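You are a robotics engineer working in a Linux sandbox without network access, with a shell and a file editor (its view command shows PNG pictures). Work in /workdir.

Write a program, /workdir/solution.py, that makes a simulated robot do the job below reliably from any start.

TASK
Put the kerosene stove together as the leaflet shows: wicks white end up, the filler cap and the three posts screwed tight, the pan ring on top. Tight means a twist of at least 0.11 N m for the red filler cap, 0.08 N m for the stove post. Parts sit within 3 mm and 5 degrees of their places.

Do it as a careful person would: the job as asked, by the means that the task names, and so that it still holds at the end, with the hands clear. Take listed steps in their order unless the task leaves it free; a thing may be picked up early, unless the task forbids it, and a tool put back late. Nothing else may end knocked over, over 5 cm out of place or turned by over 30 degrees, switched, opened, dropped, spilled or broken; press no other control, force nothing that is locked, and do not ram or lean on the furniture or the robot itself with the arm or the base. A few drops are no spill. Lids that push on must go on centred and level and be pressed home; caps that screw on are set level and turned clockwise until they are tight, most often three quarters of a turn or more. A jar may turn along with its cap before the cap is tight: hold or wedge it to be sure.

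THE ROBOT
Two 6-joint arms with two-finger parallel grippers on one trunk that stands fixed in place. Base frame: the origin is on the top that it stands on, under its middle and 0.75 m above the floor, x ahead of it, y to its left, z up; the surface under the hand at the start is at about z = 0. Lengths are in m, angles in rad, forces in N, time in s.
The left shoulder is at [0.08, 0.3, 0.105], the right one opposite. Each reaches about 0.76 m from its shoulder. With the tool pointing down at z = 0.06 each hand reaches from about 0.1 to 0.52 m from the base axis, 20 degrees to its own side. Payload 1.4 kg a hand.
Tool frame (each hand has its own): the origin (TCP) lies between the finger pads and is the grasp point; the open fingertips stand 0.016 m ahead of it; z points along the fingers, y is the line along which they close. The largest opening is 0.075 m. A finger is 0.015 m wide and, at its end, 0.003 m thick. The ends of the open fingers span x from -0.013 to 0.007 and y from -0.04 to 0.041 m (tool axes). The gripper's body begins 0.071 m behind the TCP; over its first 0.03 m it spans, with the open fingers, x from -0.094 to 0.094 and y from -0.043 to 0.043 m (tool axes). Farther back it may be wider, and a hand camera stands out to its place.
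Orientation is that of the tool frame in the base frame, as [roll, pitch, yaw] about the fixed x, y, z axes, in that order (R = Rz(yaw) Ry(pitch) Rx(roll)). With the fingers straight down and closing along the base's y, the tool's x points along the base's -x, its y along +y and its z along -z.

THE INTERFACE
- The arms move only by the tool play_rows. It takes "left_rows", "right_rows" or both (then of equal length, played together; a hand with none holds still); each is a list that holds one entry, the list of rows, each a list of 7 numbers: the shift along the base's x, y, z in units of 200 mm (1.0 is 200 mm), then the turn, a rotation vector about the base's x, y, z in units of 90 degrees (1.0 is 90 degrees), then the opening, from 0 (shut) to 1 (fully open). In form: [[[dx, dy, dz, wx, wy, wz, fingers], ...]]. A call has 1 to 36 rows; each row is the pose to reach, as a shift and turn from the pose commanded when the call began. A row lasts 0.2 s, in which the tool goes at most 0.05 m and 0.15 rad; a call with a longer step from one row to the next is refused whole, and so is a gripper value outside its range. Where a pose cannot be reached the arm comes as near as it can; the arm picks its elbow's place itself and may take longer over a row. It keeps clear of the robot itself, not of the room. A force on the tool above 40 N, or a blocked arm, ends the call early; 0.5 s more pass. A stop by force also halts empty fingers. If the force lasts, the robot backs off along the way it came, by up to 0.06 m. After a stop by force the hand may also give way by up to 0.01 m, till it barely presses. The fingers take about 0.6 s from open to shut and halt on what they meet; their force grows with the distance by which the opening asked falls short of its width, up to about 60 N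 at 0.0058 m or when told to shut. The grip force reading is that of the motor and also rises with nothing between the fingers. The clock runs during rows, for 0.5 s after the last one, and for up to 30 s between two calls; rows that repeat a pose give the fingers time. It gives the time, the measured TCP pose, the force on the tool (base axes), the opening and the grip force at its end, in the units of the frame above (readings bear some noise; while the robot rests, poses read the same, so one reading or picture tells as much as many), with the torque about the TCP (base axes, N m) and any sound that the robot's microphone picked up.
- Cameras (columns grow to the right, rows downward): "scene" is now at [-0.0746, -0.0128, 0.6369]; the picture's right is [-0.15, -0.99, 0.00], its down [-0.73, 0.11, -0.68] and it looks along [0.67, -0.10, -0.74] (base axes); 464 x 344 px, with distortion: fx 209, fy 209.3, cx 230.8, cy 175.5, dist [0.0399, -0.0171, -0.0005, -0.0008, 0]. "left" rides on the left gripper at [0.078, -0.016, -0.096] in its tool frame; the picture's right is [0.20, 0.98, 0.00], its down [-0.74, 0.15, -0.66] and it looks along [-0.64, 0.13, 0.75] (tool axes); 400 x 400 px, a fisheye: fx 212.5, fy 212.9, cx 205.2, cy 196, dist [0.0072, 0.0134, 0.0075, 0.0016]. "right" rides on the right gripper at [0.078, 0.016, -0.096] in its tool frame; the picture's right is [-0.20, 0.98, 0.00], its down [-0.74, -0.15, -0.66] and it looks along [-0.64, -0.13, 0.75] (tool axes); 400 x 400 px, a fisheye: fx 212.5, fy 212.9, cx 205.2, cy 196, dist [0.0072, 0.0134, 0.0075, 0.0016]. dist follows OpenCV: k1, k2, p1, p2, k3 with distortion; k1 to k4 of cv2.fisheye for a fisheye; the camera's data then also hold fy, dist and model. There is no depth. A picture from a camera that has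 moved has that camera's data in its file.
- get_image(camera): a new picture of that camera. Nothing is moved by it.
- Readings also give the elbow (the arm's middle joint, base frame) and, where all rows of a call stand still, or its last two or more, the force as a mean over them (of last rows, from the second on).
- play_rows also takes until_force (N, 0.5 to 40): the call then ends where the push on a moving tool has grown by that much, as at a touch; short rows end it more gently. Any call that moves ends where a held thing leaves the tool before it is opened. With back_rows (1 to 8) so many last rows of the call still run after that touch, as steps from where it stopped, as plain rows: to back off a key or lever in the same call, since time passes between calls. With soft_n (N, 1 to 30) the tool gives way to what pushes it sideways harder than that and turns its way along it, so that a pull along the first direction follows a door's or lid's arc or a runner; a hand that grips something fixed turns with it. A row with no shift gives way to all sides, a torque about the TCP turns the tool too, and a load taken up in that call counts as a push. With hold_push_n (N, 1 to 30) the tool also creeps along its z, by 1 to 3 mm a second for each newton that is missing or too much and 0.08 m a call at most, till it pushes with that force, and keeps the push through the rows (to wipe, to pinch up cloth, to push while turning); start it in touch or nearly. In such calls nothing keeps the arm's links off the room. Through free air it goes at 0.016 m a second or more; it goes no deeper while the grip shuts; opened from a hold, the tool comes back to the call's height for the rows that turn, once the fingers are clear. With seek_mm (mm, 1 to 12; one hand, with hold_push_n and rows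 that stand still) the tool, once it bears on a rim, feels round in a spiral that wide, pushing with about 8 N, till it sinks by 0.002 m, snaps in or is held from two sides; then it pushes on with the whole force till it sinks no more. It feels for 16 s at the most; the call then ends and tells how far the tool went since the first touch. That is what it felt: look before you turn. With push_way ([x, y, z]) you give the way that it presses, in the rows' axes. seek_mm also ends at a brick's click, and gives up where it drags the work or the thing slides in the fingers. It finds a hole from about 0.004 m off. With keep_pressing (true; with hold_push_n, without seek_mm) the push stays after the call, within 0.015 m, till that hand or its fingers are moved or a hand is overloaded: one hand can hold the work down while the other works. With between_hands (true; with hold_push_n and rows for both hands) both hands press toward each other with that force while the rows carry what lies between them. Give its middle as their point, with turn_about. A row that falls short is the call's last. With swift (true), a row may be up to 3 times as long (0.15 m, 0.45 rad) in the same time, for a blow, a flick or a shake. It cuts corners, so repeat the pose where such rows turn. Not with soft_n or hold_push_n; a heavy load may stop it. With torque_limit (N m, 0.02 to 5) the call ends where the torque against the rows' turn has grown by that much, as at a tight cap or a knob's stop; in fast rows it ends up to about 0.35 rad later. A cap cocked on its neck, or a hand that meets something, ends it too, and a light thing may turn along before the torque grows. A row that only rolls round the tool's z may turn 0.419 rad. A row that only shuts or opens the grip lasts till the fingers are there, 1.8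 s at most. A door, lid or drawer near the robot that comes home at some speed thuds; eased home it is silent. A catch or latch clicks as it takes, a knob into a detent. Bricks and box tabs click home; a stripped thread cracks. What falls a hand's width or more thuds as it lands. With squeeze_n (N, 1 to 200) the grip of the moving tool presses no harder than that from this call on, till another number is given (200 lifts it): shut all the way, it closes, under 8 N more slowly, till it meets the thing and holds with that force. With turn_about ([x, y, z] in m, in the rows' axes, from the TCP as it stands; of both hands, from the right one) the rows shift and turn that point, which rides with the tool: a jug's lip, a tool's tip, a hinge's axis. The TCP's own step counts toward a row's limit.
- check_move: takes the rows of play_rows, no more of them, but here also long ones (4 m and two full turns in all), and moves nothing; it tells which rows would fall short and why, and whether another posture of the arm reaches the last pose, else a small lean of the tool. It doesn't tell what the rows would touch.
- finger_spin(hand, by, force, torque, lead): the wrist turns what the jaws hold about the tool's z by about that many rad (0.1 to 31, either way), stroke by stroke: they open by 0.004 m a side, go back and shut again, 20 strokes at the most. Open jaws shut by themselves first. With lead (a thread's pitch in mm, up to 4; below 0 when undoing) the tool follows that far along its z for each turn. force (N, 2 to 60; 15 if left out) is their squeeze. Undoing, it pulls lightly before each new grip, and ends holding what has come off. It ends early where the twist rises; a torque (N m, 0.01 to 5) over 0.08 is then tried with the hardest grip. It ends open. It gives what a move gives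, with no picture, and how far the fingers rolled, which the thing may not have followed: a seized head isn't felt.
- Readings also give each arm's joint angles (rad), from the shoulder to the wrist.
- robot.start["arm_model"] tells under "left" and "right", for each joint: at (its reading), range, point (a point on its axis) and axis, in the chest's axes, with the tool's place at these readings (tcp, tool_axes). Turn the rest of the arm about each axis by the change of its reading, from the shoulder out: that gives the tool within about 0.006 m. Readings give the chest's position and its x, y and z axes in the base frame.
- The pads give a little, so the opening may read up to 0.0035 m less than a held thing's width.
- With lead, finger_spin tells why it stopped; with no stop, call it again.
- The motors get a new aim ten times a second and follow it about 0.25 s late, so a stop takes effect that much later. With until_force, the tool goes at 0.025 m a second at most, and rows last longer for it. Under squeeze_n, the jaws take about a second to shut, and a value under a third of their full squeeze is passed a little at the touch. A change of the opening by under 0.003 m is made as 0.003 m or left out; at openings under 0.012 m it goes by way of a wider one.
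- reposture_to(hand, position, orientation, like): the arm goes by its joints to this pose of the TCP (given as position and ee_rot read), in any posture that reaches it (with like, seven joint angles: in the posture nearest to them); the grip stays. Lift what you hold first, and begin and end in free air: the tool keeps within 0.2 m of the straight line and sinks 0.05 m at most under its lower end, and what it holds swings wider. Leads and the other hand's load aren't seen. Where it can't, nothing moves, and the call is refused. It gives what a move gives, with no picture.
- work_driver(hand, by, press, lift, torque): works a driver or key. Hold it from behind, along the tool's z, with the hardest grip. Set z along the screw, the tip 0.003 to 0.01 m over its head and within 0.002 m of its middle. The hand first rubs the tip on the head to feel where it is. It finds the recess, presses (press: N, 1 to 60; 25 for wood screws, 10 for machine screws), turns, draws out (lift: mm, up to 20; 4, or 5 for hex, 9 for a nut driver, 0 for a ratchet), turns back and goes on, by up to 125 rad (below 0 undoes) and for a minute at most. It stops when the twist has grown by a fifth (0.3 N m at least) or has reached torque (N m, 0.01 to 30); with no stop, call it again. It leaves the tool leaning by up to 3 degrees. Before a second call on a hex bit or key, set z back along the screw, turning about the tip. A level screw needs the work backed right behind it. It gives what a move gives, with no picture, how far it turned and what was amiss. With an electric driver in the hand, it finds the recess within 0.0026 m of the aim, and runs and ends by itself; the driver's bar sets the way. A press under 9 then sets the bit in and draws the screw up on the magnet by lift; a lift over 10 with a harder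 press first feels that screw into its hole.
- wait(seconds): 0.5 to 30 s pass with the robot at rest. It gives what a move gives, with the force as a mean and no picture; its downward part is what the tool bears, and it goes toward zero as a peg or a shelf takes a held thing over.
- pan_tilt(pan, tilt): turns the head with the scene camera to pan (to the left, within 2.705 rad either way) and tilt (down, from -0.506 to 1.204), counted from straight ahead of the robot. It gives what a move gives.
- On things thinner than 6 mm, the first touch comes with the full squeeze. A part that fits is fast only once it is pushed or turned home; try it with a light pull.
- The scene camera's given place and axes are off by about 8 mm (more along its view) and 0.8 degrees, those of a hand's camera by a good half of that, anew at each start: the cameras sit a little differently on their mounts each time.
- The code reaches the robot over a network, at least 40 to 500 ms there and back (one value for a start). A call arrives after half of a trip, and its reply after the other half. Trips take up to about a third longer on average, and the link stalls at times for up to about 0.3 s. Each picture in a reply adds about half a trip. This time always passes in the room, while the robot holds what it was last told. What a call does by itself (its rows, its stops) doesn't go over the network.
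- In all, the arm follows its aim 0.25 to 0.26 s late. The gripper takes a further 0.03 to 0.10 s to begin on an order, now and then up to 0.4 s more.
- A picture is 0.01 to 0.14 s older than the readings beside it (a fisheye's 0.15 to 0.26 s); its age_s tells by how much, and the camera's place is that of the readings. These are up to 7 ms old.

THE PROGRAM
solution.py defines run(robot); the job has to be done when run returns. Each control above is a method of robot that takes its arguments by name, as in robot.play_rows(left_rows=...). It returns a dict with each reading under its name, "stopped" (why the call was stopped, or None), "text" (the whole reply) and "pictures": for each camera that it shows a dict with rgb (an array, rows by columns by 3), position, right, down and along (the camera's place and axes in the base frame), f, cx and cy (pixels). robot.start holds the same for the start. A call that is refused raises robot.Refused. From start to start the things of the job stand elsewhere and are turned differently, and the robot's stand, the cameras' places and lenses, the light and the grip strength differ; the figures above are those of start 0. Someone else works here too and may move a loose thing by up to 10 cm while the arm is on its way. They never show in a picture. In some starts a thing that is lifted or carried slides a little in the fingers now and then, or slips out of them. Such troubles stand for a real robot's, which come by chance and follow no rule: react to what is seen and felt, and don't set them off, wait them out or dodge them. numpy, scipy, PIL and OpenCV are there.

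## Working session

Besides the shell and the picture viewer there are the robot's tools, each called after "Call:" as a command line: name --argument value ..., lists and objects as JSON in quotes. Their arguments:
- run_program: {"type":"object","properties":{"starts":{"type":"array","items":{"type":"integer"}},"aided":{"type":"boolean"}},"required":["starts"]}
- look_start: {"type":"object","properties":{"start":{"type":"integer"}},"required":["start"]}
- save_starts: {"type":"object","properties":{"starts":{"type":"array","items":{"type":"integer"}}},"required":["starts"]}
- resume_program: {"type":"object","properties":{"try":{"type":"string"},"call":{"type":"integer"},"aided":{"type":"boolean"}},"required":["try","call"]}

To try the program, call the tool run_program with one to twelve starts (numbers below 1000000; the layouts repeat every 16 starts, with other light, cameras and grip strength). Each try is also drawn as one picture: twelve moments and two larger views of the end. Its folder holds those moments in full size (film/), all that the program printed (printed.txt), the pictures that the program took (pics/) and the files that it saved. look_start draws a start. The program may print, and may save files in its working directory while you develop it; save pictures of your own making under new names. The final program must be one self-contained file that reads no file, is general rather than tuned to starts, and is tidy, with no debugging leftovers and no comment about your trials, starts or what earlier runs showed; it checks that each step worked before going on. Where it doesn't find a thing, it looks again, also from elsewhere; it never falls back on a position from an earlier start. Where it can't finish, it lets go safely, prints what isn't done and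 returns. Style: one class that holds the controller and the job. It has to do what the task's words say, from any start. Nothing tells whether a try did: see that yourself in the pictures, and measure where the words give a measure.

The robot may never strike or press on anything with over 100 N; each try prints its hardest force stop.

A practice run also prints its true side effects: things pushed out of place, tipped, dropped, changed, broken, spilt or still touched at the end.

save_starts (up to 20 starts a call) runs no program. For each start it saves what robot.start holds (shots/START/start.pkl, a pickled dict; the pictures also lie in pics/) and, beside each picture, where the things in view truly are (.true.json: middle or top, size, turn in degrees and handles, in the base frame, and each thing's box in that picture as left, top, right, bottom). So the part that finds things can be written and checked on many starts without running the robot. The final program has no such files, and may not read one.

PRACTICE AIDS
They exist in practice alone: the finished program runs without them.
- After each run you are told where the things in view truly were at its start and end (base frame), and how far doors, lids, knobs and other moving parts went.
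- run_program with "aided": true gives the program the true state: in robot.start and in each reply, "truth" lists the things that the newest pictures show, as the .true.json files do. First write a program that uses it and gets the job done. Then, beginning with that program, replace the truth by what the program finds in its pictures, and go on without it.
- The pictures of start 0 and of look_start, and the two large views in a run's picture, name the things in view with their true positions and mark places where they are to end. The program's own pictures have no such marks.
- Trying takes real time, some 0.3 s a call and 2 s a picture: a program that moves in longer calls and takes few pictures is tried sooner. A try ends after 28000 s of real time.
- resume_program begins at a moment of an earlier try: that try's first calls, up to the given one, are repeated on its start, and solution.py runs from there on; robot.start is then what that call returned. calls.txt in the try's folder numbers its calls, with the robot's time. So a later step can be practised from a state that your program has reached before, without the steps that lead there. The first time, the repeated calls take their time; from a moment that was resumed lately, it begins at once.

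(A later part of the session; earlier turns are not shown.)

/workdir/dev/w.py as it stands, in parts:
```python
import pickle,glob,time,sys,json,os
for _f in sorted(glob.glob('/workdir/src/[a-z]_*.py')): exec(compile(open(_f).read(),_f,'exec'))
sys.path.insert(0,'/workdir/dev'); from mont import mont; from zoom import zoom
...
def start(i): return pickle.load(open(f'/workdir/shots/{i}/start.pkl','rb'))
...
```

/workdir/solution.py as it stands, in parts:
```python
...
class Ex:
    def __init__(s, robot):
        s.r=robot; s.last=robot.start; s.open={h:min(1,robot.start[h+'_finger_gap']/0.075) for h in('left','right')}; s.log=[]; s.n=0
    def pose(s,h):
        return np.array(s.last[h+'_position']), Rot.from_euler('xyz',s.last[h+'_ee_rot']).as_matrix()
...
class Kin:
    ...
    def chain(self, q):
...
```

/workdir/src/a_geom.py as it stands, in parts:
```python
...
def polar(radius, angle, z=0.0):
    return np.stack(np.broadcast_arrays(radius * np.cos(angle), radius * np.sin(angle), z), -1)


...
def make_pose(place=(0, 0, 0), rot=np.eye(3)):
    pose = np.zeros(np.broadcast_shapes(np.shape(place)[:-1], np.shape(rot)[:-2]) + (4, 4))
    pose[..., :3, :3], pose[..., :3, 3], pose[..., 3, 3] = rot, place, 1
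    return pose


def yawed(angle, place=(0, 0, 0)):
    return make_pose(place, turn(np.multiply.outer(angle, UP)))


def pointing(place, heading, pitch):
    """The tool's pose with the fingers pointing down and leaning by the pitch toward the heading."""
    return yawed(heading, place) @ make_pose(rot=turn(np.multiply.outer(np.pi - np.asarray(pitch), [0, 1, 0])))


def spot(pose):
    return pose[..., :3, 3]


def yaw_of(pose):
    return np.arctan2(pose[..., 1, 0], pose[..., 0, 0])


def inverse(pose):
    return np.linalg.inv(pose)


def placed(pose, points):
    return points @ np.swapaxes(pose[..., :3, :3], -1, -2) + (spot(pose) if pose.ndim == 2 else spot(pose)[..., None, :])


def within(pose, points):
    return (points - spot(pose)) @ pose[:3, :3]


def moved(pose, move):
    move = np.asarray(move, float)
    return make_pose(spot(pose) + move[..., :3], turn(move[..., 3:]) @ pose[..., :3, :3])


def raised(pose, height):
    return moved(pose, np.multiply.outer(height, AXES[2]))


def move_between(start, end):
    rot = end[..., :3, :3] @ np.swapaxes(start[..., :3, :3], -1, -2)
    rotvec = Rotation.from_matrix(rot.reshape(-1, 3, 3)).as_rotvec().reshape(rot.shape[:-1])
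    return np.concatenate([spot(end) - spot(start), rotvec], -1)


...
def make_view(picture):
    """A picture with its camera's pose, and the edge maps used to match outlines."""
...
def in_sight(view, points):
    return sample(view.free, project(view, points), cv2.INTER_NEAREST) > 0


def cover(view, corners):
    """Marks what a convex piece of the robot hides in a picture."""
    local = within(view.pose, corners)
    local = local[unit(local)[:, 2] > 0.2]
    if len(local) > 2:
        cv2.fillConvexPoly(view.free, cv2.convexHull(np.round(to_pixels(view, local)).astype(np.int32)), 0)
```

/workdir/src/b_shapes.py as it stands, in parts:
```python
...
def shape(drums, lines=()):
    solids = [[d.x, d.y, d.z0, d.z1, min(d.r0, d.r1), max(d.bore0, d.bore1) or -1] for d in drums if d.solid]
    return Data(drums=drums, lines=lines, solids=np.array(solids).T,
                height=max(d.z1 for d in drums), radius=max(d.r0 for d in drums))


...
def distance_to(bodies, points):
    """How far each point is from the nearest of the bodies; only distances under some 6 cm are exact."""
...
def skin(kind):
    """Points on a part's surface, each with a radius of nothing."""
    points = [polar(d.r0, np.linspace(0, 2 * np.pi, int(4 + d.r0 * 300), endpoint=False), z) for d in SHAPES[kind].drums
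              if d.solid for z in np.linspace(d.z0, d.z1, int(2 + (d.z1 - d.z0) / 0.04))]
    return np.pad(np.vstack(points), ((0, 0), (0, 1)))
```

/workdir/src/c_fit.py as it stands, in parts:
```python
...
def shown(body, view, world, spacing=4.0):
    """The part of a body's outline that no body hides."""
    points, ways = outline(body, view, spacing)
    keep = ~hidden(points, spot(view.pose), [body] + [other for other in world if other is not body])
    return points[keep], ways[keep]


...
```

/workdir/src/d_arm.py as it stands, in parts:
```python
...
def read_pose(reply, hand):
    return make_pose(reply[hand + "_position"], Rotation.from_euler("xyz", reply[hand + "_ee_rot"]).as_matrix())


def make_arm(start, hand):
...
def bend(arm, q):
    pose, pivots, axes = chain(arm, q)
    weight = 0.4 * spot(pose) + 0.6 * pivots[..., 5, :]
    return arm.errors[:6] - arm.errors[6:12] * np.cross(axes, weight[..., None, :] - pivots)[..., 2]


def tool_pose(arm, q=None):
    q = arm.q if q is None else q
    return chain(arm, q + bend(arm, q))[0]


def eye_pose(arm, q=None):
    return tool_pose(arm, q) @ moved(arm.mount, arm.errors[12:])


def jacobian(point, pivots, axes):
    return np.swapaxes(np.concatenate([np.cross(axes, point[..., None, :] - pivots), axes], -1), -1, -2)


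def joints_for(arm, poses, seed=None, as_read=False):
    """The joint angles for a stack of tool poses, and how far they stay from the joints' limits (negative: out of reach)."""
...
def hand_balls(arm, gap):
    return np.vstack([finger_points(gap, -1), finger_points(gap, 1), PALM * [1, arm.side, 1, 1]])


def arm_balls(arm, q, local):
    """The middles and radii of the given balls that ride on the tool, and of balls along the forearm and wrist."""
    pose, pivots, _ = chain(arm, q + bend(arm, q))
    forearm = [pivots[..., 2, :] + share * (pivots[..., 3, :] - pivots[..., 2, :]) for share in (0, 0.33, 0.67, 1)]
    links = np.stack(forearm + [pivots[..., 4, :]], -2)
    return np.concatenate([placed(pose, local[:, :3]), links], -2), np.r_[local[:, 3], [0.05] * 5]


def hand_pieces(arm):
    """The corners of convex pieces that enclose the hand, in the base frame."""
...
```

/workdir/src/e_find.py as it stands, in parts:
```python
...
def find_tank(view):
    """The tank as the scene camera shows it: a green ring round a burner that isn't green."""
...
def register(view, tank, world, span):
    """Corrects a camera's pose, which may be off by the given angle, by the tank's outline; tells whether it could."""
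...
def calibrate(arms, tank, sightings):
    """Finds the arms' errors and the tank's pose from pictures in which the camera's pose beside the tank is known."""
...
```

View /workdir/tmp/a.png

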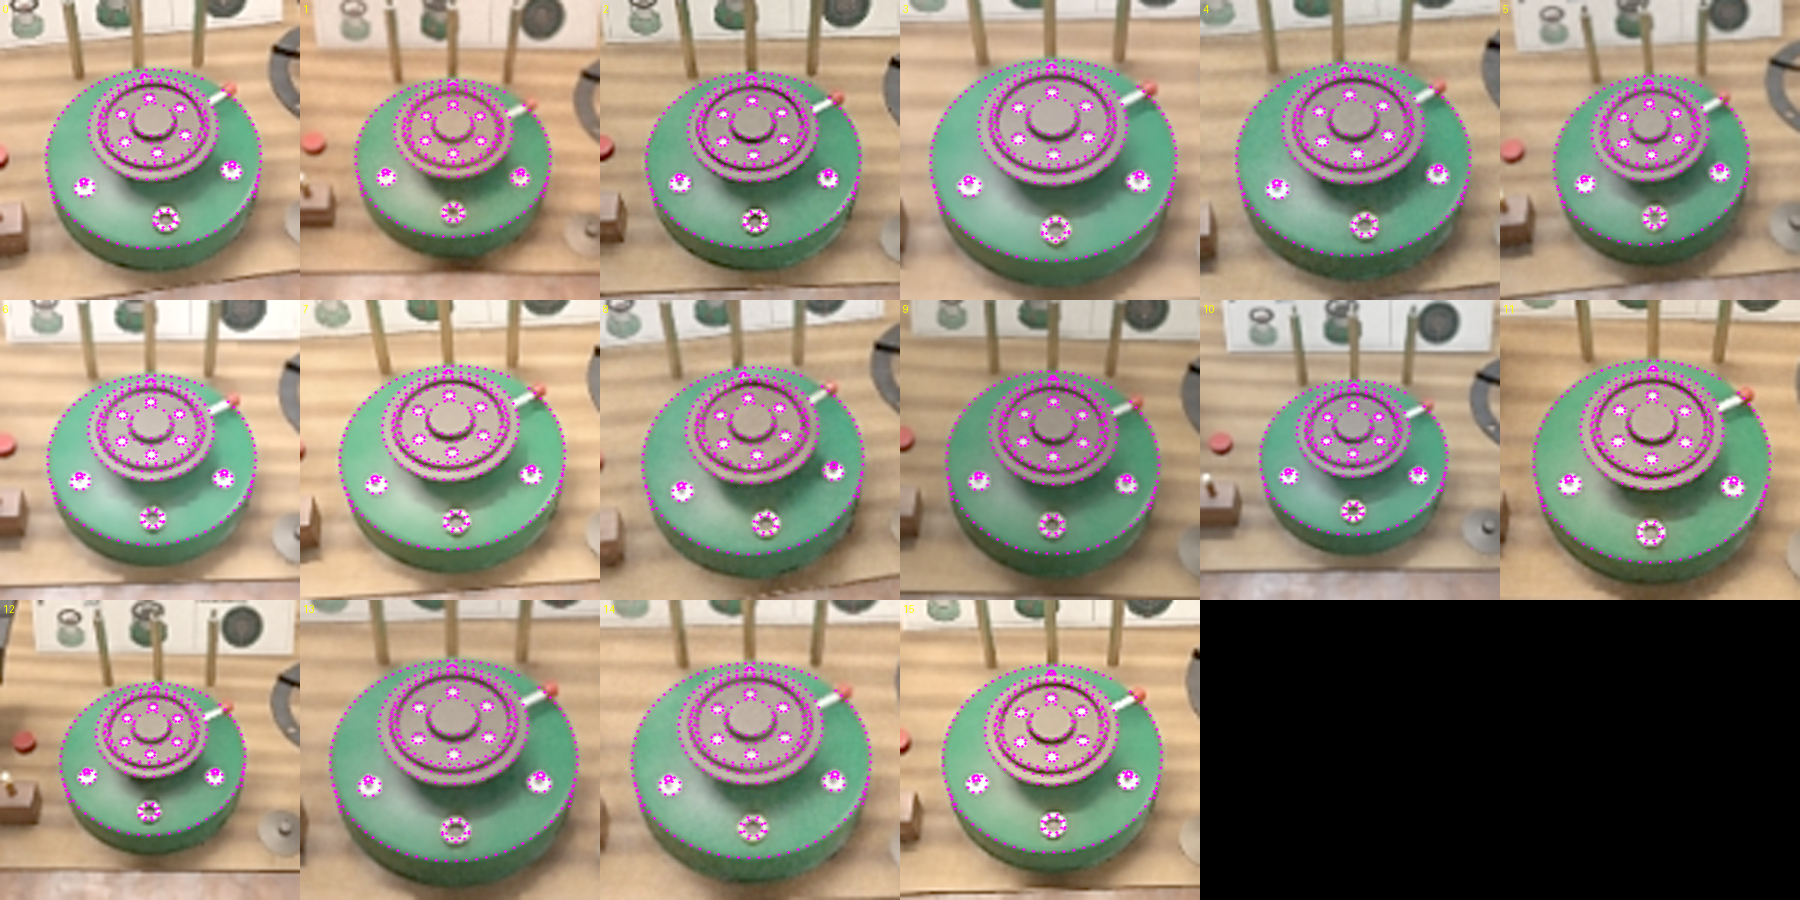

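```bash
cd /workdir && cat > src/g_move.py <<'EOF'


class StoveBuilder:
    """Drives both arms and does the job. Steps raise RuntimeError when they can't go on."""

    def __init__(self, robot):
        self.robot = robot
        self.arms = [make_arm(robot.start, hand) for hand in ("left", "right")]
        self.chance = np.random.default_rng(0)
        self.tank = None
        self.loose = []
        self.fitted = []

    # Moving the arms

    def other(self, arm):
        return self.arms[arm is self.arms[0]]

    def play(self, arm, aims, **options):
        """Sends joint aims as rows and takes over the readings; tells whether all rows ran."""
        for i in range(0, len(aims), 36):
            moves = move_between(chain(arm, arm.aim)[0], chain(arm, aims[i:i + 36])[0]) / np.repeat([0.2, np.pi / 2], 3)
            rows = np.c_[moves, np.full(len(moves), arm.opening / FULL_GAP)]
            reply = self.robot.play_rows(**{arm.hand + "_rows": [rows.tolist()]}, **options)
            for each in self.arms:
                each.q = joints_for(each, read_pose(reply, each.hand), each.q, as_read=True)[0]
                each.gap = reply[each.hand + "_finger_gap"]
            if reply["stopped"]:
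                arm.aim = arm.q
                return False
            arm.aim = aims[i:i + 36][-1]
        return True

    def follow(self, arm, path, pace=1.0):
        """Moves along a dense path of joint angles, easing in and out and leading each joint by its friction."""
        steps = move_between(chain(arm, path[:-1])[0], chain(arm, path[1:])[0])
        effort = np.maximum(np.linalg.norm(steps[:, :3], axis=1) / 0.025, np.linalg.norm(steps[:, 3:], axis=1) / 0.075)
        reached = np.r_[0, np.cumsum(effort + 1e-9)]
        share = np.linspace(0, 1, int(3 + 1.5 * reached[-1] / pace))
        path = np.stack([np.interp(share ** 2 * (3 - 2 * share) * reached[-1], reached, angle) for angle in path.T], 1)
        speed = np.diff(path, axis=0)
        way = np.tanh(speed / (0.1 * np.abs(speed).max(1, keepdims=True) + 1e-9))
        aims = np.vstack([path[1:] + FRICTION * way, [path[-1] + FRICTION * way[-1]] * 2, path[-1]]) + arm.droop
        aims = np.vstack([(arm.aim + aims[0]) / 2, aims])
        if not self.play(arm, aims):
            return False
        slid = (np.abs(way[-2:].mean(0)) > 0.9) & (np.abs(path[-1] - path[0]) > 0.04)
        arm.droop += 0.4 * slid * np.clip(path[-1] - arm.q, -0.04, 0.04)
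        return True

    def trace(self, arm, poses, pace=1.0):
        path, margin = joints_for(arm, poses, arm.q)
        if margin.min() < 0:
            raise RuntimeError(f"the {arm.hand} hand can't reach its goal")
        return self.follow(arm, path, pace)

    def glide(self, arm, goal, pace=0.5):
        """Moves the tool in a straight line."""
        now = tool_pose(arm)
        return self.trace(arm, moved(now, np.outer(np.linspace(0, 1, 12), move_between(now, goal))), pace)

    def settle(self, arm, goal, point, tolerance):
        """Brings a point of the tool to its goal by short kicks that break single joints loose; returns what is left."""
        weight = np.r_[1, 1, 0.5, 0.05, 0.05, 0.03]
        choices = np.array(list(np.ndindex((2,) * 6)))
        loosen = np.full((2, 6), 0.008)
        for _ in range(14):
            now, pivots, axes = chain(arm, arm.q + bend(arm, arm.q))
            miss = weight * move_between(now @ make_pose(point), goal @ make_pose(point))
            if np.linalg.norm(miss) < tolerance:
                break
            slopes = weight[:, None] * jacobian(placed(now, point), pivots, axes) * choices[:, None]
            steps = (np.linalg.pinv(slopes, 0.03) @ miss)
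            left = miss - (slopes @ steps[..., None])[..., 0]
            risk = (left ** 2).sum(1) + ((slopes * (0.001 + 0.3 * np.abs(steps[:, None]))) ** 2).sum((1, 2))
            step = steps[1 + risk[1:].argmin()] * choices[1 + risk[1:].argmin()]
            way, before = np.sign(step), arm.q
            side = ((way > 0) * 1, np.arange(6))
            kick = way * (FRICTION + loosen[side]) + np.clip(step / 0.5, -0.02, 0.02)
            rest = before + arm.droop + step
            if not self.play(arm, np.array([rest - step + kick, rest])):
                break
            loosen[side] += way * np.clip(step - (arm.q - before), -0.006, 0.006) * np.where(way * (arm.q - before) < 0.0007, 1.5, 1)
        return np.linalg.norm(miss)

    def set_fingers(self, arm, opening, **options):
        arm.opening = min(opening, FULL_GAP)
        self.play(arm, np.array([arm.aim] * 3), **options)

    # Keeping clear

    def world(self):
        return [self.tank] + self.fitted + self.loose

    def balls(self, arm, gap):
        """Balls that stand for the hand and for what it holds, in the tool frame."""
        local = hand_balls(arm, gap)
        if arm.held:
            points = skin(arm.held.kind)
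            local = np.vstack([local, np.c_[placed(arm.grip, points[:, :3]), points[:, 3]]])
        return local

    def room(self, arm, q, local, ignore=None):
        """For a stack of joint angles, the distance from the arm to the nearest thing or to the other arm."""
        middles, radii = arm_balls(arm, q, local)
        points, other = middles.reshape(-1, 3), self.other(arm)
        far_middles, far_radii = arm_balls(other, other.q, self.balls(other, other.gap))
        gaps = np.min([distance_to([body for body in self.world() if body is not ignore], points),
                       points[:, 2] - spot(self.tank.pose)[2] + 0.02 * (ignore is not None),
                       (cdist(points, far_middles[::2]) - far_radii[::2]).min(1) - 0.02], 0)
        return (gaps.reshape(middles.shape[:-1]) - radii).min(-1)

    def travel(self, arm, goal):
        """Goes to a tool pose along a curve that is bent until it keeps clear of everything."""
        end, margin = joints_for(arm, goal)
        if margin < 0:
            raise RuntimeError(f"the {arm.hand} hand can't reach its goal")
        local = self.balls(arm, max(arm.gap, arm.opening))
        t = np.linspace(0, 1, 25)[:, None]
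        line = arm.q + t * (end - arm.q)
        swell = np.c_[3 * t * (1 - t) ** 2, 3 * t ** 2 * (1 - t)]
        wanted = np.minimum(0.03, np.interp(t[:, 0], [0, 0.5, 1], np.insert(self.room(arm, line[[0, -1]], local), 1, 0.06)))
        bulges, width = np.zeros((1, 2, 6)), np.array([0.5, 0.5, 0.6, 0.5, 0.2, 0.2])
        for attempt in range(12):
            paths = line + swell @ bulges
            lack = np.maximum(wanted - self.room(arm, paths, local), 0)
            beyond = np.maximum(np.maximum(arm.limits[0] - paths, paths - arm.limits[1]), 0).sum((1, 2))
            best = (1e4 * (lack ** 2).sum(1) + 100 * beyond + 0.2 * (bulges ** 2).sum((1, 2))).argmin()
            if lack[best].max() < 0.004 + 0.001 * attempt and beyond[best] == 0:
                break
            bulges = bulges[best] + self.chance.normal(size=(30, 2, 6)) * width * np.linspace(0, 1, 30)[:, None, None]
        else:
            raise RuntimeError(f"the {arm.hand} hand finds no clear way")
        if not self.follow(arm, paths[best]):
            raise RuntimeError(f"the {arm.hand} hand was stopped on its way")

    def bearing(self, arm, place):
        way = place - arm.pivots[0]
        return np.arctan2(way[..., 1], way[..., 0])

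    def posture(self, arm, heading, reach, height, pitch, swing=0.0, roll=0.0):
        """A tool pose given round the arm's base; the last three angles are in degrees, mirrored for the right arm."""
        place = arm.pivots[0] * [1, 1, 0] + polar(reach, heading, height)
        return pointing(place, heading + arm.side * swing * DEG, pitch * DEG) @ yawed(arm.side * roll * DEG)

    def park(self, arm):
        self.travel(arm, self.posture(arm, 0.0, 0.24, 0.24, 20))
EOF
cat > src/h_look.py <<'EOF'

    # Looking

    def look(self, arm):
        """A picture from a hand's camera, with both hands masked."""
        view = make_view(self.robot.get_image(camera=arm.hand)["pictures"][arm.hand])
        view.pose, view.arm, view.q = eye_pose(arm), arm, arm.q
        for each in self.arms:
            for corners in hand_pieces(each):
                cover(view, corners)
        return view

    def learn_arms(self):
        """Finds the tank, then measures each arm's errors from pictures of it; returns those pictures."""
        self.tank = find_tank(make_view(self.robot.start["pictures"]["scene"]))
        for arm in self.arms:
            now = tool_pose(arm)
            self.glide(arm, pointing(spot(now) + 0.1 * UP, self.bearing(arm, spot(now)), 25 * DEG), 0.7)
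        if self.tank is None:
            raise RuntimeError("the tank isn't in sight")
        views, sightings = [], []
        for arm in self.arms:
            self.set_fingers(arm, FULL_GAP)
            for aside, *posture in LOOKOUTS:
                heading = self.bearing(arm, spot(self.tank.pose)) + arm.side * aside * DEG
                self.travel(arm, self.posture(arm, heading, *posture))
                view = self.look(arm)
                views.append(view)
                known = sum(s.arm is arm for s in sightings)
                if register(view, self.tank, [], (8 if known == 0 else 4) * DEG):
                    sightings.append(Data(arm=arm, q=arm.q, pose=inverse(self.tank.pose) @ view.pose, doubt=view.doubt))
                    calibrate(self.arms, self.tank, sightings)
            if sum(s.arm is arm for s in sightings) < 4:
                raise RuntimeError(f"the {arm.hand} camera doesn't make out the tank")
            self.park(arm)
        self.sightings = sightings
        for view in views:
            view.pose = eye_pose(view.arm, view.q)
        return views
EOF
cat > src/f_parts.py <<'EOF'


# Where the hands look from at first: degrees aside of the tank, then the rest of StoveBuilder.posture's arguments.
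LOOKOUTS = [(0, 0.27, 0.25, 25, 0, 0), (-14, 0.34, 0.27, 35, 30, 0), (0, 0.38, 0.21, 20, 0, 30),
            (14, 0.42, 0.26, 35, -25, -25), (38, 0.36, 0.22, 20, -35, 0), (45, 0.22, 0.21, 10, -10, 0)]
EOF
cat > dev/harness.py <<'EOF'


# ---- dev harness (not part of the solution) ----
import pickle, time, os, glob, traceback
np.set_printoptions(precision=4, suppress=True, linewidth=170, legacy='1.25')
LOG = []
def say(*a):
    with open('log.txt', 'a') as f: print('[%d]' % Spy.count, *a, file=f)
class Spy:
    count = 0
    def __init__(s, robot): s.robot = robot; s.start = robot.start; s.Refused = robot.Refused; s.last = robot.start; s.truth = robot.start.get('truth')
    def __getattr__(s, name):
        def call(**kw):
            o = getattr(s.robot, name)(**kw); Spy.count += 1
            LOG.append((Spy.count, name, kw, dict(o)))
            if 'left_position' in o: s.last = o
            if o.get('truth'): s.truth = o['truth']
            odd = {k: o[k] for k in o if k not in s.start and k not in ('taken', 'truth') or k == 'stopped' and o[k]}
            if odd: say('  !!', name, odd)
            return o
        return call
def checkpoint(b, name):
    pickle.dump((Spy.count, {k: v for k, v in b.__dict__.items() if k != 'robot'}), open(f'cp_{name}.pkl', 'wb')); say('checkpoint', name)
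def restore(robot, path):
    b = StoveBuilder.__new__(StoveBuilder); Spy.count, d = pickle.load(open(path, 'rb')); b.__dict__.update(d); b.robot = robot
    for body in b.world() + [a.held for a in b.arms if a.held]: body.shape = SHAPES[body.kind]
    return b
def watch(name, after=None):
    f = getattr(StoveBuilder, name)
    def g(self, *a, **k):
        n, t = Spy.count, time.process_time(); r = f(self, *a, **k)
        say(name, 'calls', Spy.count - n, 'cpu %.1f' % (time.process_time() - t), after(self, r, *a, **k) if after else ''); return r
    setattr(StoveBuilder, name, g)
def mm(m): return (np.r_[m[:3] * 1000, m[3:] / DEG]).round(1)
def run(robot):
    spy = Spy(robot); t = time.time()
    try: experiment(spy)
    except Exception: say(traceback.format_exc()); print(traceback.format_exc()[-600:])
    finally:
        pickle.dump((robot.start, LOG), open('log.pkl', 'wb')); print('calls', Spy.count, 'pics', sum(l[1] == 'get_image' for l in LOG), 'real', round(time.time() - t), 'cpu', round(time.process_time()))
EOF
cat > build.sh <<'EOF'
#!/bin/sh
# build.sh [experiment file]: joins src/ into solution.py, with the dev harness if an experiment is named
cd /workdir
if [ -n "$1" ]; then cat src/[a-z]_*.py dev/harness.py "$1" > solution.py; else cat src/[a-z]_*.py > solution.py; fi
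python3 -m py_compile solution.py && rm -rf __pycache__
EOF
chmod +x build.sh
python3 - <<'EOF'
s=open('/workdir/dev/w.py').read()
s=s.replace("for _f in sorted(glob.glob('/workdir/src/[a-z]_*.py')): exec(compile(open(_f).read(),_f,'exec'))","open('/workdir/tmp/all.py','w').write(''.join(open(_f).read() for _f in sorted(glob.glob('/workdir/src/[a-z]_*.py')))); exec(compile(open('/workdir/tmp/all.py').read(),'/workdir/tmp/all.py','exec'))")
s+='''
def lastrun(k=-1): return sorted(glob.glob('/workdir/runs/*'),key=lambda p:(int(os.path.basename(p).split('_')[0]),os.path.getmtime(p)))[k]
def mm(m): return (np.r_[m[:3] * 1000, m[3:] / DEG]).round(1)
'''
open('/workdir/dev/w.py','w').write(s)
EOF
cat > dev/x1.py <<'EOF'
def experiment(robot):
    watch('travel', lambda b, r, arm, goal: (arm.hand, mm(move_between(goal, tool_pose(arm))), (arm.droop*1000).round(0)))
    watch('glide', lambda b, r, arm, goal, *a: (arm.hand, mm(move_between(goal, tool_pose(arm))), (arm.droop*1000).round(0)))
    watch('settle', lambda b, r, arm, goal, point, tol: (round(r*1000,2), mm(move_between(goal@make_pose(point), tool_pose(arm)@make_pose(point)))))
    b = StoveBuilder(robot); views = b.learn_arms()
    say('tank', spot(b.tank.pose), yaw_of(b.tank.pose)/DEG)
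    for a in b.arms: say(a.hand, (a.errors*1000).round(0))
    for v in views: say(v.matched, v.visible)
    for s in b.sightings: say(s.arm.hand, mm(move_between(eye_pose(s.arm, s.q), b.tank.pose@s.pose)))
    checkpoint(b, 'learnt'); pickle.dump(views, open('views.pkl','wb'))
    for arm in b.arms:
        for k in range(2):
            hole = placed(b.tank.pose, WICK_HOLES[2*k+1]); g = pointing(hole+.06*UP, b.bearing(arm, hole), 30*DEG)
            point = within(g, hole+.02*UP)
            b.travel(arm, raised(g, .03)); b.glide(arm, g, .3); b.settle(arm, g, point, .0005)
            v = b.look(arm); p0 = v.pose; ok = register(v, b.tank, [], 1.5*DEG); say('seen', ok, mm(move_between(p0, v.pose)), 'tip', mm(move_between(tool_pose(arm)@make_pose(point), v.pose@inverse(p0)@tool_pose(arm)@make_pose(point)))[:3])
            g = moved(g, [.002,-.001,0,0,0,0]); b.settle(arm, g, point, .0005)
            v = b.look(arm); p0 = v.pose; ok = register(v, b.tank, [], 1.5*DEG); say('seen', ok, mm(move_between(p0, v.pose)), 'tip', mm(move_between(tool_pose(arm)@make_pose(point), v.pose@inverse(p0)@tool_pose(arm)@make_pose(point)))[:3])
        b.park(arm)
EOF
cat > dev/fake.py <<'EOF'
# a kinematic stand-in robot, to catch plain errors before a real try
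class Fake:
    class Refused(Exception): pass
    def __init__(s,st): s.start=st; s.o=dict(st); s.pose={h:read_pose(st,h) for h in('left','right')}; s.n=0; s.rows=0
    def play_rows(s,**kw):
        s.n+=1
        for h in s.pose:
            if h+'_rows' in kw:
                r=np.array(kw[h+'_rows'][0]); P=moved(s.pose[h],r[:,:6]*np.repeat([.2,np.pi/2],3)); d=move_between(np.concatenate([s.pose[h][None],P[:-1]]),P); s.rows+=len(r)
                assert len(r)<=36 and np.linalg.norm(d[:,:3],axis=1).max()<.05 and np.linalg.norm(d[:,3:],axis=1).max()<.15,d
                s.pose[h]=P[-1]; s.o[h+'_position']=spot(P[-1]); s.o[h+'_ee_rot']=Rotation.from_matrix(P[-1][:3,:3]).as_euler('xyz'); s.o[h+'_finger_gap']=r[-1,6]*.075
        return dict(s.o)
    def get_image(s,camera): return {'pictures':s.start['pictures'],'stopped':None}
EOF
cat > /tmp/t.py <<'EOF'
exec(open('/workdir/dev/w.py').read()); exec(open('/workdir/dev/fake.py').read())
for i in (1,0,12,11):
    f=Fake(start(i)); b=StoveBuilder(f); b.tank=find_tank(make_view(f.start['pictures']['scene']))
    for arm in b.arms:
        now=tool_pose(arm); b.glide(arm, pointing(spot(now) + 0.1 * UP, b.bearing(arm, spot(now)), 25 * DEG), 0.7)
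    for arm in b.arms:
        out=[]
        for aside,*p in LOOKOUTS:
            g=b.posture(arm,b.bearing(arm,spot(b.tank.pose))+arm.side*aside*DEG,*p); m=joints_for(arm,g)[1]; t=time.time(); b.travel(arm,g); v=b.look(arm); P=shown(b.tank,v,[])[0]
            out.append((round(float(m),2),round(float(b.room(arm,arm.q,b.balls(arm,.075))),3),round(in_sight(v,P).mean(),2)))
        b.park(arm); print(i,arm.hand,out,f.n,f.rows)
EOF
python3 /tmp/t.py
```

```text
1 left [(0.16, 0.221, 1.0), (0.2, 0.176, 1.0), (0.19, 0.067, 0.96), (0.19, 0.223, 0.53), (0.07, 0.19, 0.91), (0.03, 0.18, 0.68)] 9 160
1 right [(0.16, 0.221, 1.0), (0.2, 0.171, 1.0), (0.19, 0.067, 0.96), (0.19, 0.223, 0.51), (0.07, 0.19, 0.81), (0.02, 0.18, 0.56)] 16 282
0 left [(0.16, 0.228, 1.0), (0.2, 0.162, 1.0), (0.19, 0.081, 1.0), (0.19, 0.198, 0.72), (0.07, 0.198, 1.0), (0.03, 0.187, 0.72)] 9 164
0 right [(0.16, 0.228, 1.0), (0.2, 0.176, 0.9), (0.19, 0.073, 0.91), (0.19, 0.23, 0.25), (0.07, 0.198, 0.7), (0.03, 0.187, 0.61)] 16 283
12 left [(0.16, 0.224, 1.0), (0.2, 0.185, 0.93), (0.19, 0.069, 0.92), (0.19, 0.226, 0.3), (0.07, 0.194, 0.81), (0.02, 0.184, 0.7)] 9 156
12 right [(0.16, 0.224, 1.0), (0.2, 0.17, 1.0), (0.19, 0.076, 1.0), (0.19, 0.211, 0.7), (0.07, 0.194, 0.93), (0.02, 0.184, 0.56)] 16 280
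11 left [(0.16, 0.217, 1.0), (0.2, 0.16, 0.93), (0.19, 0.062, 0.91), (0.19, 0.196, 0.29), (0.07, 0.153, 0.72), (0.02, 0.176, 0.7)] 9 161
11 right [(0.16, 0.217, 1.0), (0.2, 0.165, 0.97), (0.19, 0.062, 0.92), (0.19, 0.191, 0.36), (0.07, 0.187, 0.69), (0.02, 0.176, 0.59)] 16 287
```

```bash
cd /workdir && python3 - <<'EOF'
s=open('/workdir/src/f_parts.py').read()
a=s.index('LOOKOUTS =')
s=s[:a]+'''LOOKOUTS = [(0, 0.27, 0.25, 27, 0, 0), (-14, 0.34, 0.27, 35, 30, 0), (0, 0.37, 0.21, 22, 0, -30),
            (14, 0.40, 0.26, 33, -25, 25), (38, 0.36, 0.22, 25, -35, 0), (45, 0.22, 0.20, 15, -20, 0)]
'''
open('/workdir/src/f_parts.py','w').write(s)
s=open('/workdir/src/g_move.py').read()
s=s.replace("self.posture(arm, 0.0, 0.24, 0.24, 20)","self.posture(arm, 0.0, 0.26, 0.25, 30)")
open('/workdir/src/g_move.py','w').write(s)
EOF
python3 /tmp/t.py && ./build.sh dev/x1.py
```

```text
1 left [(0.2, 0.221, 1.0), (0.2, 0.176, 1.0), (0.25, 0.067, 0.97), (0.23, 0.223, 0.94), (0.17, 0.191, 0.89), (0.13, 0.17, 0.95)] 9 162
1 right [(0.2, 0.221, 1.0), (0.2, 0.174, 1.0), (0.25, 0.067, 0.97), (0.23, 0.223, 0.94), (0.17, 0.191, 0.8), (0.13, 0.17, 0.78)] 16 286
0 left [(0.2, 0.228, 1.0), (0.2, 0.162, 1.0), (0.25, 0.084, 1.0), (0.23, 0.224, 1.0), (0.18, 0.198, 1.0), (0.13, 0.177, 0.98)] 9 166
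0 right [(0.2, 0.228, 1.0), (0.2, 0.177, 0.9), (0.25, 0.072, 0.91), (0.23, 0.23, 0.81), (0.17, 0.198, 0.64), (0.13, 0.177, 0.79)] 16 287
12 left [(0.2, 0.224, 1.0), (0.2, 0.185, 0.93), (0.25, 0.069, 0.91), (0.23, 0.226, 0.85), (0.17, 0.194, 0.76), (0.13, 0.174, 0.94)] 9 158
12 right [(0.2, 0.224, 1.0), (0.2, 0.17, 1.0), (0.25, 0.079, 1.0), (0.23, 0.225, 1.0), (0.17, 0.194, 0.93), (0.13, 0.174, 0.82)] 16 284
11 left [(0.2, 0.217, 1.0), (0.2, 0.16, 0.93), (0.25, 0.062, 0.91), (0.23, 0.219, 0.85), (0.17, 0.153, 0.69), (0.13, 0.166, 0.9)] 9 163
11 right [(0.2, 0.217, 1.0), (0.2, 0.163, 0.97), (0.25, 0.063, 0.93), (0.23, 0.212, 0.89), (0.17, 0.187, 0.66), (0.13, 0.166, 0.76)] 16 291
```

Call:
run_program --starts '[2]' --aided true

```text
start 2: the program ran to its end; ended at 197 s after 122 calls; force stops 0; side effects: none; picture: runs/007_start2/film.png
truly, at the start (base frame, m): stove tank middle [0.32, 0.0, 0.064], turned -90.0 degrees; wick tube middle [0.26, 0.17, 0.066], turned -90.0 degrees; wick tube middle [0.26, 0.212, 0.066], turned -90.0 degrees; wick tube middle [0.26, 0.38, 0.066], turned -90.0 degrees; wick tube middle [0.26, 0.254, 0.066], turned -90.0 degrees; wick tube middle [0.26, 0.296, 0.066], turned -90.0 degrees; wide pierced sleeve middle [0.27, -0.355, 0.052], turned 0.0 degrees; wick tube middle [0.26, 0.338, 0.066], turned -90.0 degrees; narrow pierced sleeve middle [0.255, -0.245, 0.052], turned 0.0 degrees; black pan ring middle [0.44, -0.275, 0.02], turned -90.0 degrees; heat shield middle [0.385, 0.32, 0.056], turned 0.0 degrees; flame spreader middle [0.23, -0.165, 0.022], turned 0.0 degrees; red filler cap middle [0.365, 0.185, 0.017], turned 0.0 degrees; stove post middle [0.487, 0.08, 0.085], turned -90.0 degrees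; stove post middle [0.487, 0.0, 0.085], turned -90.0 degrees; stove post middle [0.487, -0.08, 0.085], turned -90.0 degrees
truly, at the end (base frame, m): stove tank middle [0.32, 0.0, 0.064], turned -90.0 degrees; wick tube middle [0.26, 0.17, 0.066], turned -90.0 degrees; wick tube middle [0.26, 0.212, 0.066], turned -90.0 degrees; wick tube middle [0.26, 0.38, 0.066], turned -90.0 degrees; wick tube middle [0.26, 0.254, 0.066], turned -90.0 degrees; wick tube middle [0.26, 0.296, 0.066], turned -90.0 degrees; wide pierced sleeve middle [0.27, -0.355, 0.052], turned 0.0 degrees; wick tube middle [0.26, 0.338, 0.066], turned -90.0 degrees; narrow pierced sleeve middle [0.255, -0.245, 0.052], turned 0.0 degrees; black pan ring middle [0.44, -0.275, 0.02], turned -90.0 degrees; heat shield middle [0.385, 0.32, 0.056], turned 0.0 degrees; flame spreader middle [0.23, -0.165, 0.022], turned 0.0 degrees; red filler cap middle [0.365, 0.185, 0.017], turned 0.0 degrees; stove post middle [0.487, 0.08, 0.085], turned -90.0 degrees; stove post middle [0.487, 0.0, 0.085], turned -90.0 degrees; stove post middle [0.487, -0.08, 0.085], turned -90.0 degrees
calls 122 pics 20 real 347 cpu 6
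```

```bash
cd /workdir && cat runs/007_start2/log.txt; uptime; ps aux --sort=-%cpu | head -5
```

```text
[1]   !! play_rows {"left joints allow a turn about the tool's z of": [2.094, -2.094]}
[1] glide calls 1 cpu 0.0 ('left', array([-1.5,  0. , -0.2, -0.3,  0.4, -0. ]), array([ 0., -0.,  0., -3.,  0.,  0.]))
[2]   !! play_rows {"right joints allow a turn about the tool's z of": [2.094, -2.094]}
[2] glide calls 1 cpu 0.0 ('right', array([-0.6, -0.8, -0.2,  0.3,  0.5, -0.2]), array([ 0., -3.,  3., -4.,  0.,  0.]))
[3]   !! play_rows {'left_mean force': [-0.22, 0.49, -0.13], 'right_mean force': [1.7, -0.52, 1.9], "left joints allow a turn about the tool's z of": [2.094, -2.094]}
[4]   !! play_rows {"left joints allow a turn about the tool's z of": [2.094, -2.094]}
[4] travel calls 1 cpu 0.0 ('left', array([-0.8, -1.2,  1.1, -1. , -0. ,  0.1]), array([ 1.,  4.,  0., -3.,  0.,  0.]))
[6]   !! play_rows {"left joints allow a turn about the tool's z of": [2.793, -1.571]}
[6] travel calls 1 cpu 0.0 ('left', array([-0.4,  0.5, -4.6,  1.1,  0.3,  0. ]), array([-0.,  0., -2., -3., -1., -1.]))
[8]   !! play_rows {"left joints allow a turn about the tool's z of": [2.618, -1.571]}
[8] travel calls 1 cpu 0.0 ('left', array([-1.9, -0.5, -2. ,  0.3,  0.5, -0.4]), array([-1., -1., -2., -3.,  0.,  0.]))
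[10]   !! play_rows {"left joints allow a turn about the tool's z of": [1.222, -2.967]}
[10] travel calls 1 cpu 0.0 ('left', array([ 1.2, -0.9,  6.3, -0.8, -1.3, -0.2]), array([-1., -1., -1., -3.,  1.,  2.]))
[12]   !! play_rows {"left joints allow a turn about the tool's z of": [1.396, -2.793]}
[12] travel calls 1 cpu 0.0 ('left', array([ 1.4,  0.4,  0.4,  0.2, -0.4,  0.3]), array([-2., -1., -1., -1.,  1.,  0.]))
[14]   !! play_rows {"left joints allow a turn about the tool's z of": [1.745, -2.618]}
[14] travel calls 1 cpu 0.0 ('left', array([-0.5, -0.2,  1.2, -0.1, -0.5, -0.1]), array([-2.,  2., -2., -1.,  2.,  1.]))
[16]   !! play_rows {"left joints allow a turn about the tool's z of": [2.094, -2.094]}
[16] travel calls 1 cpu 0.0 ('left', array([-1.2, -0.2, -2.4,  0.1,  0.7,  0.1]), array([-3.,  2., -3., -3.,  0., -0.]))
[17]   !! play_rows {'left_mean force': [-0.15, -0.2, -0.41], 'right_mean force': [0.81, -0.17, 0.62], "right joints allow a turn about the tool's z of": [2.094, -2.094]}
[18]   !! play_rows {"right joints allow a turn about the tool's z of": [2.094, -2.094]}
[18] travel calls 1 cpu 0.0 ('right', array([-0.8,  0.1,  1.9,  0.5, -0.2,  0.7]), array([ 1.,  0.,  3., -4.,  0.,  0.]))
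[20]   !! play_rows {"right joints allow a turn about the tool's z of": [1.396, -2.793]}
[20] travel calls 1 cpu 0.0 ('right', array([ 0.8,  1.8, -4.1, -0.2,  0.4, -0.1]), array([ 2., -2., -0., -4.,  2., -1.]))
[22]   !! play_rows {"right joints allow a turn about the tool's z of": [1.571, -2.618]}
[22] travel calls 1 cpu 0.0 ('right', array([ 1. ,  1.9,  0.7,  0.1, -0.4,  0.3]), array([ 1., -3., -0., -4.,  1., -1.]))
[24]   !! play_rows {"right joints allow a turn about the tool's z of": [2.967, -1.222]}
[24] travel calls 1 cpu 0.0 ('right', array([ 0.8,  1. , -0.1, -0.1, -0.4,  0.3]), array([-0., -3., -0., -4.,  0.,  1.]))
[26]   !! play_rows {"right joints allow a turn about the tool's z of": [2.793, -1.396]}
[26] travel calls 1 cpu 0.0 ('right', array([ 0.8, -0.4, -2.7, -0.4,  0.5, -0.1]), array([-1., -3.,  0., -5.,  0.,  1.]))
[28]   !! play_rows {"right joints allow a turn about the tool's z of": [2.618, -1.92]}
[28] travel calls 1 cpu 0.0 ('right', array([ 0.3, -0.1,  2.6, -0. , -0.7, -0. ]), array([-1., -1.,  2., -5., -0.,  1.]))
[30]   !! play_rows {"right joints allow a turn about the tool's z of": [2.094, -2.269]}
[30] travel calls 1 cpu 0.0 ('right', array([ 0.6,  1.6, -2.8,  0.2,  0.6,  0.1]), array([-3., -1.,  1., -5.,  0., -1.]))
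[30] tank [0.3265 0.0102 0.0046] 2.024099044179382
[30] left [-29. -11.  15.  -5.  24.  19.  -0.  12.  61. 113.  76.  -0.  -2.   0.  -1.   3.  -4.  -1.]
[30] right [ 37. -23.  28. -81.  -4. -51.  -0.  41. -78.  25.  78.   0.   6.  -2.   5.   1.  -0.   0.]
[30] 430 500
[30] 479 540
[30] 506 641
[30] 442 508
[30] 309 370
[30] 309 393
[30] 389 494
[30] 420 521
[30] 535 637
[30] 422 519
[30] 259 329
[30] 232 305
[30] left [-0.4  0.  -1.1 -0.1 -0.1  0.2]
[30] left [-0.4 -0.  -2.9  0.1 -0.2  0. ]
[30] left [ 0.2  0.1 -0.8 -0.  -0.  -0.1]
[30] left [-0.  -0.6  1.6  0.3 -0.3 -0.1]
[30] left [-0.3 -0.1  1.7  0.1  0.   0. ]
[30] left [-0.9 -0.8  1.4 -0.1 -0.   0.3]
[30] right [ 0.1 -0.1  0.1  0.1  0.1  0. ]
[30] right [ 0.5  0.3  0.6 -0.1  0.  -0.1]
[30] right [-0.4  0.   0.3 -0.  -0.1  0.1]
[30] right [0.8 0.2 0.2 0.1 0.1 0.1]
[30] right [-1.1 -0.4 -1.7  0.   0.  -0.2]
[30] right [-0.8  1.  -0.6 -0.  -0.1 -0. ]
[30] checkpoint learnt
[31]   !! play_rows {"left joints allow a turn about the tool's z of": [2.094, -2.094]}
[31] travel calls 1 cpu 0.0 ('left', array([ 0.5,  0.6, -1.5,  0. ,  0.6,  0.6]), array([-1., -1., -2., -5.,  0., -0.]))
[32]   !! play_rows {"left joints allow a turn about the tool's z of": [2.094, -2.094]}
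[32] glide calls 1 cpu 0.0 ('left', array([ 0.9, -0. , -1.7,  0. ,  0.4,  0.3]), array([-1., -1., -1., -5.,  0., -0.]))
[33]   !! play_rows {"left joints allow a turn about the tool's z of": [2.094, -2.094]}
[34]   !! play_rows {"left joints allow a turn about the tool's z of": [2.094, -2.094]}
[35]   !! play_rows {"left joints allow a turn about the tool's z of": [2.094, -2.094]}
[36]   !! play_rows {"left joints allow a turn about the tool's z of": [2.094, -2.094]}
[37]   !! play_rows {"left joints allow a turn about the tool's z of": [2.094, -2.094]}
[38]   !! play_rows {"left joints allow a turn about the tool's z of": [2.094, -2.094]}
[39]   !! play_rows {"left joints allow a turn about the tool's z of": [2.094, -2.094]}
[40]   !! play_rows {"left joints allow a turn about the tool's z of": [2.094, -2.094]}
[41]   !! play_rows {"left joints allow a turn about the tool's z of": [2.094, -2.094]}
[42]   !! play_rows {"left joints allow a turn about the tool's z of": [2.094, -2.094]}
[43]   !! play_rows {"left joints allow a turn about the tool's z of": [2.094, -2.094]}
[44]   !! play_rows {"left joints allow a turn about the tool's z of": [2.094, -2.094]}
[45]   !! play_rows {"left joints allow a turn about the tool's z of": [2.094, -2.094]}
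[45] settle calls 13 cpu 0.1 (0.42, array([-0. , -0.2,  0.3, -0.2,  0.2, -0.4]))
[46] seen True [ 2.4 -0.   0.6 -0.1 -0.1 -0.1] tip [ 2.4 -0.4  0.9]
[47]   !! play_rows {"left joints allow a turn about the tool's z of": [2.094, -2.094]}
[48]   !! play_rows {"left joints allow a turn about the tool's z of": [2.094, -2.094]}
[49]   !! play_rows {"left joints allow a turn about the tool's z of": [2.094, -2.094]}
[50]   !! play_rows {"left joints allow a turn about the tool's z of": [2.094, -2.094]}
[51]   !! play_rows {"left joints allow a turn about the tool's z of": [2.094, -2.094]}
[52]   !! play_rows {"left joints allow a turn about the tool's z of": [2.094, -2.094]}
[53]   !! play_rows {"left joints allow a turn about the tool's z of": [2.094, -2.094]}
[53] settle calls 7 cpu 0.0 (0.46, array([ 0.2, -0.2,  0.1, -0.4, -0. ,  0.3]))
[54] seen True [ 2.3 -0.2  0.7 -0.  -0.1  0. ] tip [ 2.5 -0.2  0.9]
[55]   !! play_rows {"left joints allow a turn about the tool's z of": [2.094, -2.094]}
[55] travel calls 1 cpu 0.0 ('left', array([ 1.9, -0.5, -1.6, -0.4,  0. ,  0.4]), array([ 1., -1., -5.,  0.,  0., -0.]))
[56]   !! play_rows {"left joints allow a turn about the tool's z of": [2.094, -2.094]}
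[56] glide calls 1 cpu 0.0 ('left', array([ 0.8, -0.2, -1.7,  0.2,  0.6,  0.2]), array([ 1., -1., -2., -2.,  0., -0.]))
[57]   !! play_rows {"left joints allow a turn about the tool's z of": [2.094, -2.094]}
[58]   !! play_rows {"left joints allow a turn about the tool's z of": [2.094, -2.094]}
[59]   !! play_rows {"left joints allow a turn about the tool's z of": [2.094, -2.094]}
[60]   !! play_rows {"left joints allow a turn about the tool's z of": [2.094, -2.094]}
[61]   !! play_rows {"left joints allow a turn about the tool's z of": [2.094, -2.094]}
[62]   !! play_rows {"left joints allow a turn about the tool's z of": [2.094, -2.094]}
[63]   !! play_rows {"left joints allow a turn about the tool's z of": [2.094, -2.094]}
[64]   !! play_rows {"left joints allow a turn about the tool's z of": [2.094, -2.094]}
[65]   !! play_rows {"left joints allow a turn about the tool's z of": [2.094, -2.094]}
[66]   !! play_rows {"left joints allow a turn about the tool's z of": [2.094, -2.094]}
[67]   !! play_rows {"left joints allow a turn about the tool's z of": [2.094, -2.094]}
[68]   !! play_rows {"left joints allow a turn about the tool's z of": [2.094, -2.094]}
[68] settle calls 12 cpu 0.0 (0.5, array([ 0.1,  0.1, -0.3,  0.1,  0.4, -0.6]))
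[69] seen True [ 2.5 -0.7  0.2  0.  -0.  -0. ] tip [ 2.5 -0.7  0.1]
[70]   !! play_rows {"left joints allow a turn about the tool's z of": [2.094, -2.094]}
[71]   !! play_rows {"left joints allow a turn about the tool's z of": [2.094, -2.094]}
[72]   !! play_rows {"left joints allow a turn about the tool's z of": [2.094, -2.094]}
[73]   !! play_rows {"left joints allow a turn about the tool's z of": [2.094, -2.094]}
[74]   !! play_rows {"left joints allow a turn about the tool's z of": [2.094, -2.094]}
[74] settle calls 5 cpu 0.0 (0.43, array([-0.1, -0.3,  0.4, -0.1, -0. , -0.3]))
[75] seen True [ 2.4 -0.5  0.3  0.1 -0.   0.1] tip [ 2.5 -0.2  0.2]
[76]   !! play_rows {"left joints allow a turn about the tool's z of": [2.094, -2.269]}
[76] travel calls 1 cpu 0.0 ('left', array([-0.9, -1. , -0.3,  0.3, -0.1, -0.7]), array([-2.,  1., -2., -1.,  0., -0.]))
[77]   !! play_rows {"right joints allow a turn about the tool's z of": [2.094, -2.094]}
[77] travel calls 1 cpu 0.0 ('right', array([ 0.7, -0.7, -2.3,  0.2,  0.2,  0.7]), array([-1.,  1., -5., -1.,  0., -1.]))
[78]   !! play_rows {"right joints allow a turn about the tool's z of": [2.094, -2.094]}
[78] glide calls 1 cpu 0.0 ('right', array([ 2. ,  0.1, -3.2, -0.2,  0.5,  0. ]), array([-1.,  1., -2., -2.,  0., -1.]))
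[79]   !! play_rows {"right joints allow a turn about the tool's z of": [2.094, -2.094]}
[80]   !! play_rows {"right joints allow a turn about the tool's z of": [2.094, -2.094]}
[81]   !! play_rows {"right joints allow a turn about the tool's z of": [2.094, -2.094]}
[82]   !! play_rows {"right joints allow a turn about the tool's z of": [2.094, -2.094]}
[83]   !! play_rows {"right joints allow a turn about the tool's z of": [2.094, -2.094]}
[84]   !! play_rows {"right joints allow a turn about the tool's z of": [2.094, -2.094]}
[85]   !! play_rows {"right joints allow a turn about the tool's z of": [2.094, -2.094]}
[86]   !! play_rows {"right joints allow a turn about the tool's z of": [2.094, -2.094]}
[87]   !! play_rows {"right joints allow a turn about the tool's z of": [2.094, -2.094]}
[88]   !! play_rows {"right joints allow a turn about the tool's z of": [2.094, -2.094]}
[89]   !! play_rows {"right joints allow a turn about the tool's z of": [2.094, -2.094]}
[90]   !! play_rows {"right joints allow a turn about the tool's z of": [2.094, -2.094]}
[91]   !! play_rows {"right joints allow a turn about the tool's z of": [2.094, -2.094]}
[92]   !! play_rows {"right joints allow a turn about the tool's z of": [2.094, -2.094]}
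[92] settle calls 14 cpu 0.1 (0.87, array([0.2, 0.1, 0. , 0.4, 0.8, 0.3]))
[93] seen True [ 0.6 -0.7  0.4  0.1  0.   0. ] tip [ 0.5 -0.5  0.5]
[94]   !! play_rows {"right joints allow a turn about the tool's z of": [2.094, -2.094]}
[95]   !! play_rows {"right joints allow a turn about the tool's z of": [2.094, -2.094]}
[95] settle calls 2 cpu 0.0 (0.37, array([-0. , -0.2,  0.3, -0.1,  0.2,  0.3]))
[96] seen True [ 0.7 -0.7  0.2  0.1  0.   0. ] tip [ 0.7 -0.6  0.3]
[97]   !! play_rows {"right joints allow a turn about the tool's z of": [2.094, -2.094]}
[97] travel calls 1 cpu 0.0 ('right', array([1.2, 1. , 0.1, 0. , 0.4, 0.3]), array([ 1., -3.,  3., -4.,  0., -1.]))
[98]   !! play_rows {"right joints allow a turn about the tool's z of": [2.094, -2.094]}
[98] glide calls 1 cpu 0.0 ('right', array([ 0.7,  0.2, -1.7,  0.1,  0.3,  0.3]), array([ 1., -3.,  2., -3.,  0., -1.]))
[99]   !! play_rows {"right joints allow a turn about the tool's z of": [2.094, -2.094]}
[100]   !! play_rows {"right joints allow a turn about the tool's z of": [2.094, -2.094]}
[101]   !! play_rows {"right joints allow a turn about the tool's z of": [2.094, -2.094]}
[102]   !! play_rows {"right joints allow a turn about the tool's z of": [2.094, -2.094]}
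[103]   !! play_rows {"right joints allow a turn about the tool's z of": [2.094, -2.094]}
[104]   !! play_rows {"right joints allow a turn about the tool's z of": [2.094, -2.094]}
[105]   !! play_rows {"right joints allow a turn about the tool's z of": [2.094, -2.094]}
[106]   !! play_rows {"right joints allow a turn about the tool's z of": [2.094, -2.094]}
[107]   !! play_rows {"right joints allow a turn about the tool's z of": [2.094, -2.094]}
[108]   !! play_rows {"right joints allow a turn about the tool's z of": [2.094, -2.094]}
[109]   !! play_rows {"right joints allow a turn about the tool's z of": [2.094, -2.094]}
[109] settle calls 11 cpu 0.0 (0.49, array([-0.1, -0.2, -0.3,  0.1,  0.3,  0.6]))
[110] seen True [ 1.2 -0.1  0.   0.1  0.  -0.1] tip [ 1.3 -0.2  0.1]
[111]   !! play_rows {"right joints allow a turn about the tool's z of": [2.094, -2.094]}
[112]   !! play_rows {"right joints allow a turn about the tool's z of": [2.094, -2.094]}
[113]   !! play_rows {"right joints allow a turn about the tool's z of": [2.094, -2.094]}
[114]   !! play_rows {"right joints allow a turn about the tool's z of": [2.094, -2.094]}
[115]   !! play_rows {"right joints allow a turn about the tool's z of": [2.094, -2.094]}
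[116]   !! play_rows {"right joints allow a turn about the tool's z of": [2.094, -2.094]}
[117]   !! play_rows {"right joints allow a turn about the tool's z of": [2.094, -2.094]}
[118]   !! play_rows {"right joints allow a turn about the tool's z of": [2.094, -2.094]}
[119]   !! play_rows {"right joints allow a turn about the tool's z of": [2.094, -2.094]}
[120]   !! play_rows {"right joints allow a turn about the tool's z of": [2.094, -2.094]}
[120] settle calls 10 cpu 0.0 (0.5, array([-0.2, -0.3, -0.4, -0.1, -0.3,  0.3]))
[121] seen True [ 1.2 -0.4  0.2  0.1  0.  -0.1] tip [ 1.2 -0.4  0.2]
[122]   !! play_rows {"right joints allow a turn about the tool's z of": [2.094, -2.269]}
[122] travel calls 1 cpu 0.0 ('right', array([-2.9, -0.8, -1.3, -0.2,  0.2, -0.7]), array([ 1.,  1.,  2., -4.,  0., -1.]))
 11:56:26 up  1:08,  0 users,  load average: 0.01, 0.03, 0.00
USER       PID %CPU %MEM    VSZ   RSS TTY      STAT START   TIME COMMAND
root         1  0.2  0.3  65848 13648 ?        S<Ll 10:47   0:08 /process_api --firecracker-init --addr 0.0.0.0:2024 --max-ws-buffer-size 32768 --block-local-connections --log-vsock-port 5002 --control-vsock-port 5001 --listen-vsock-port 2024 --tcp-readiness-only --auth-required
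root      1622  0.1  0.0      0     0 ?        I    11:23   0:03 [kdamond.0]
root      1982  0.0  0.0      0     0 ?        I    11:52   0:00 [kworker/1:2-virtio_vsock]
```

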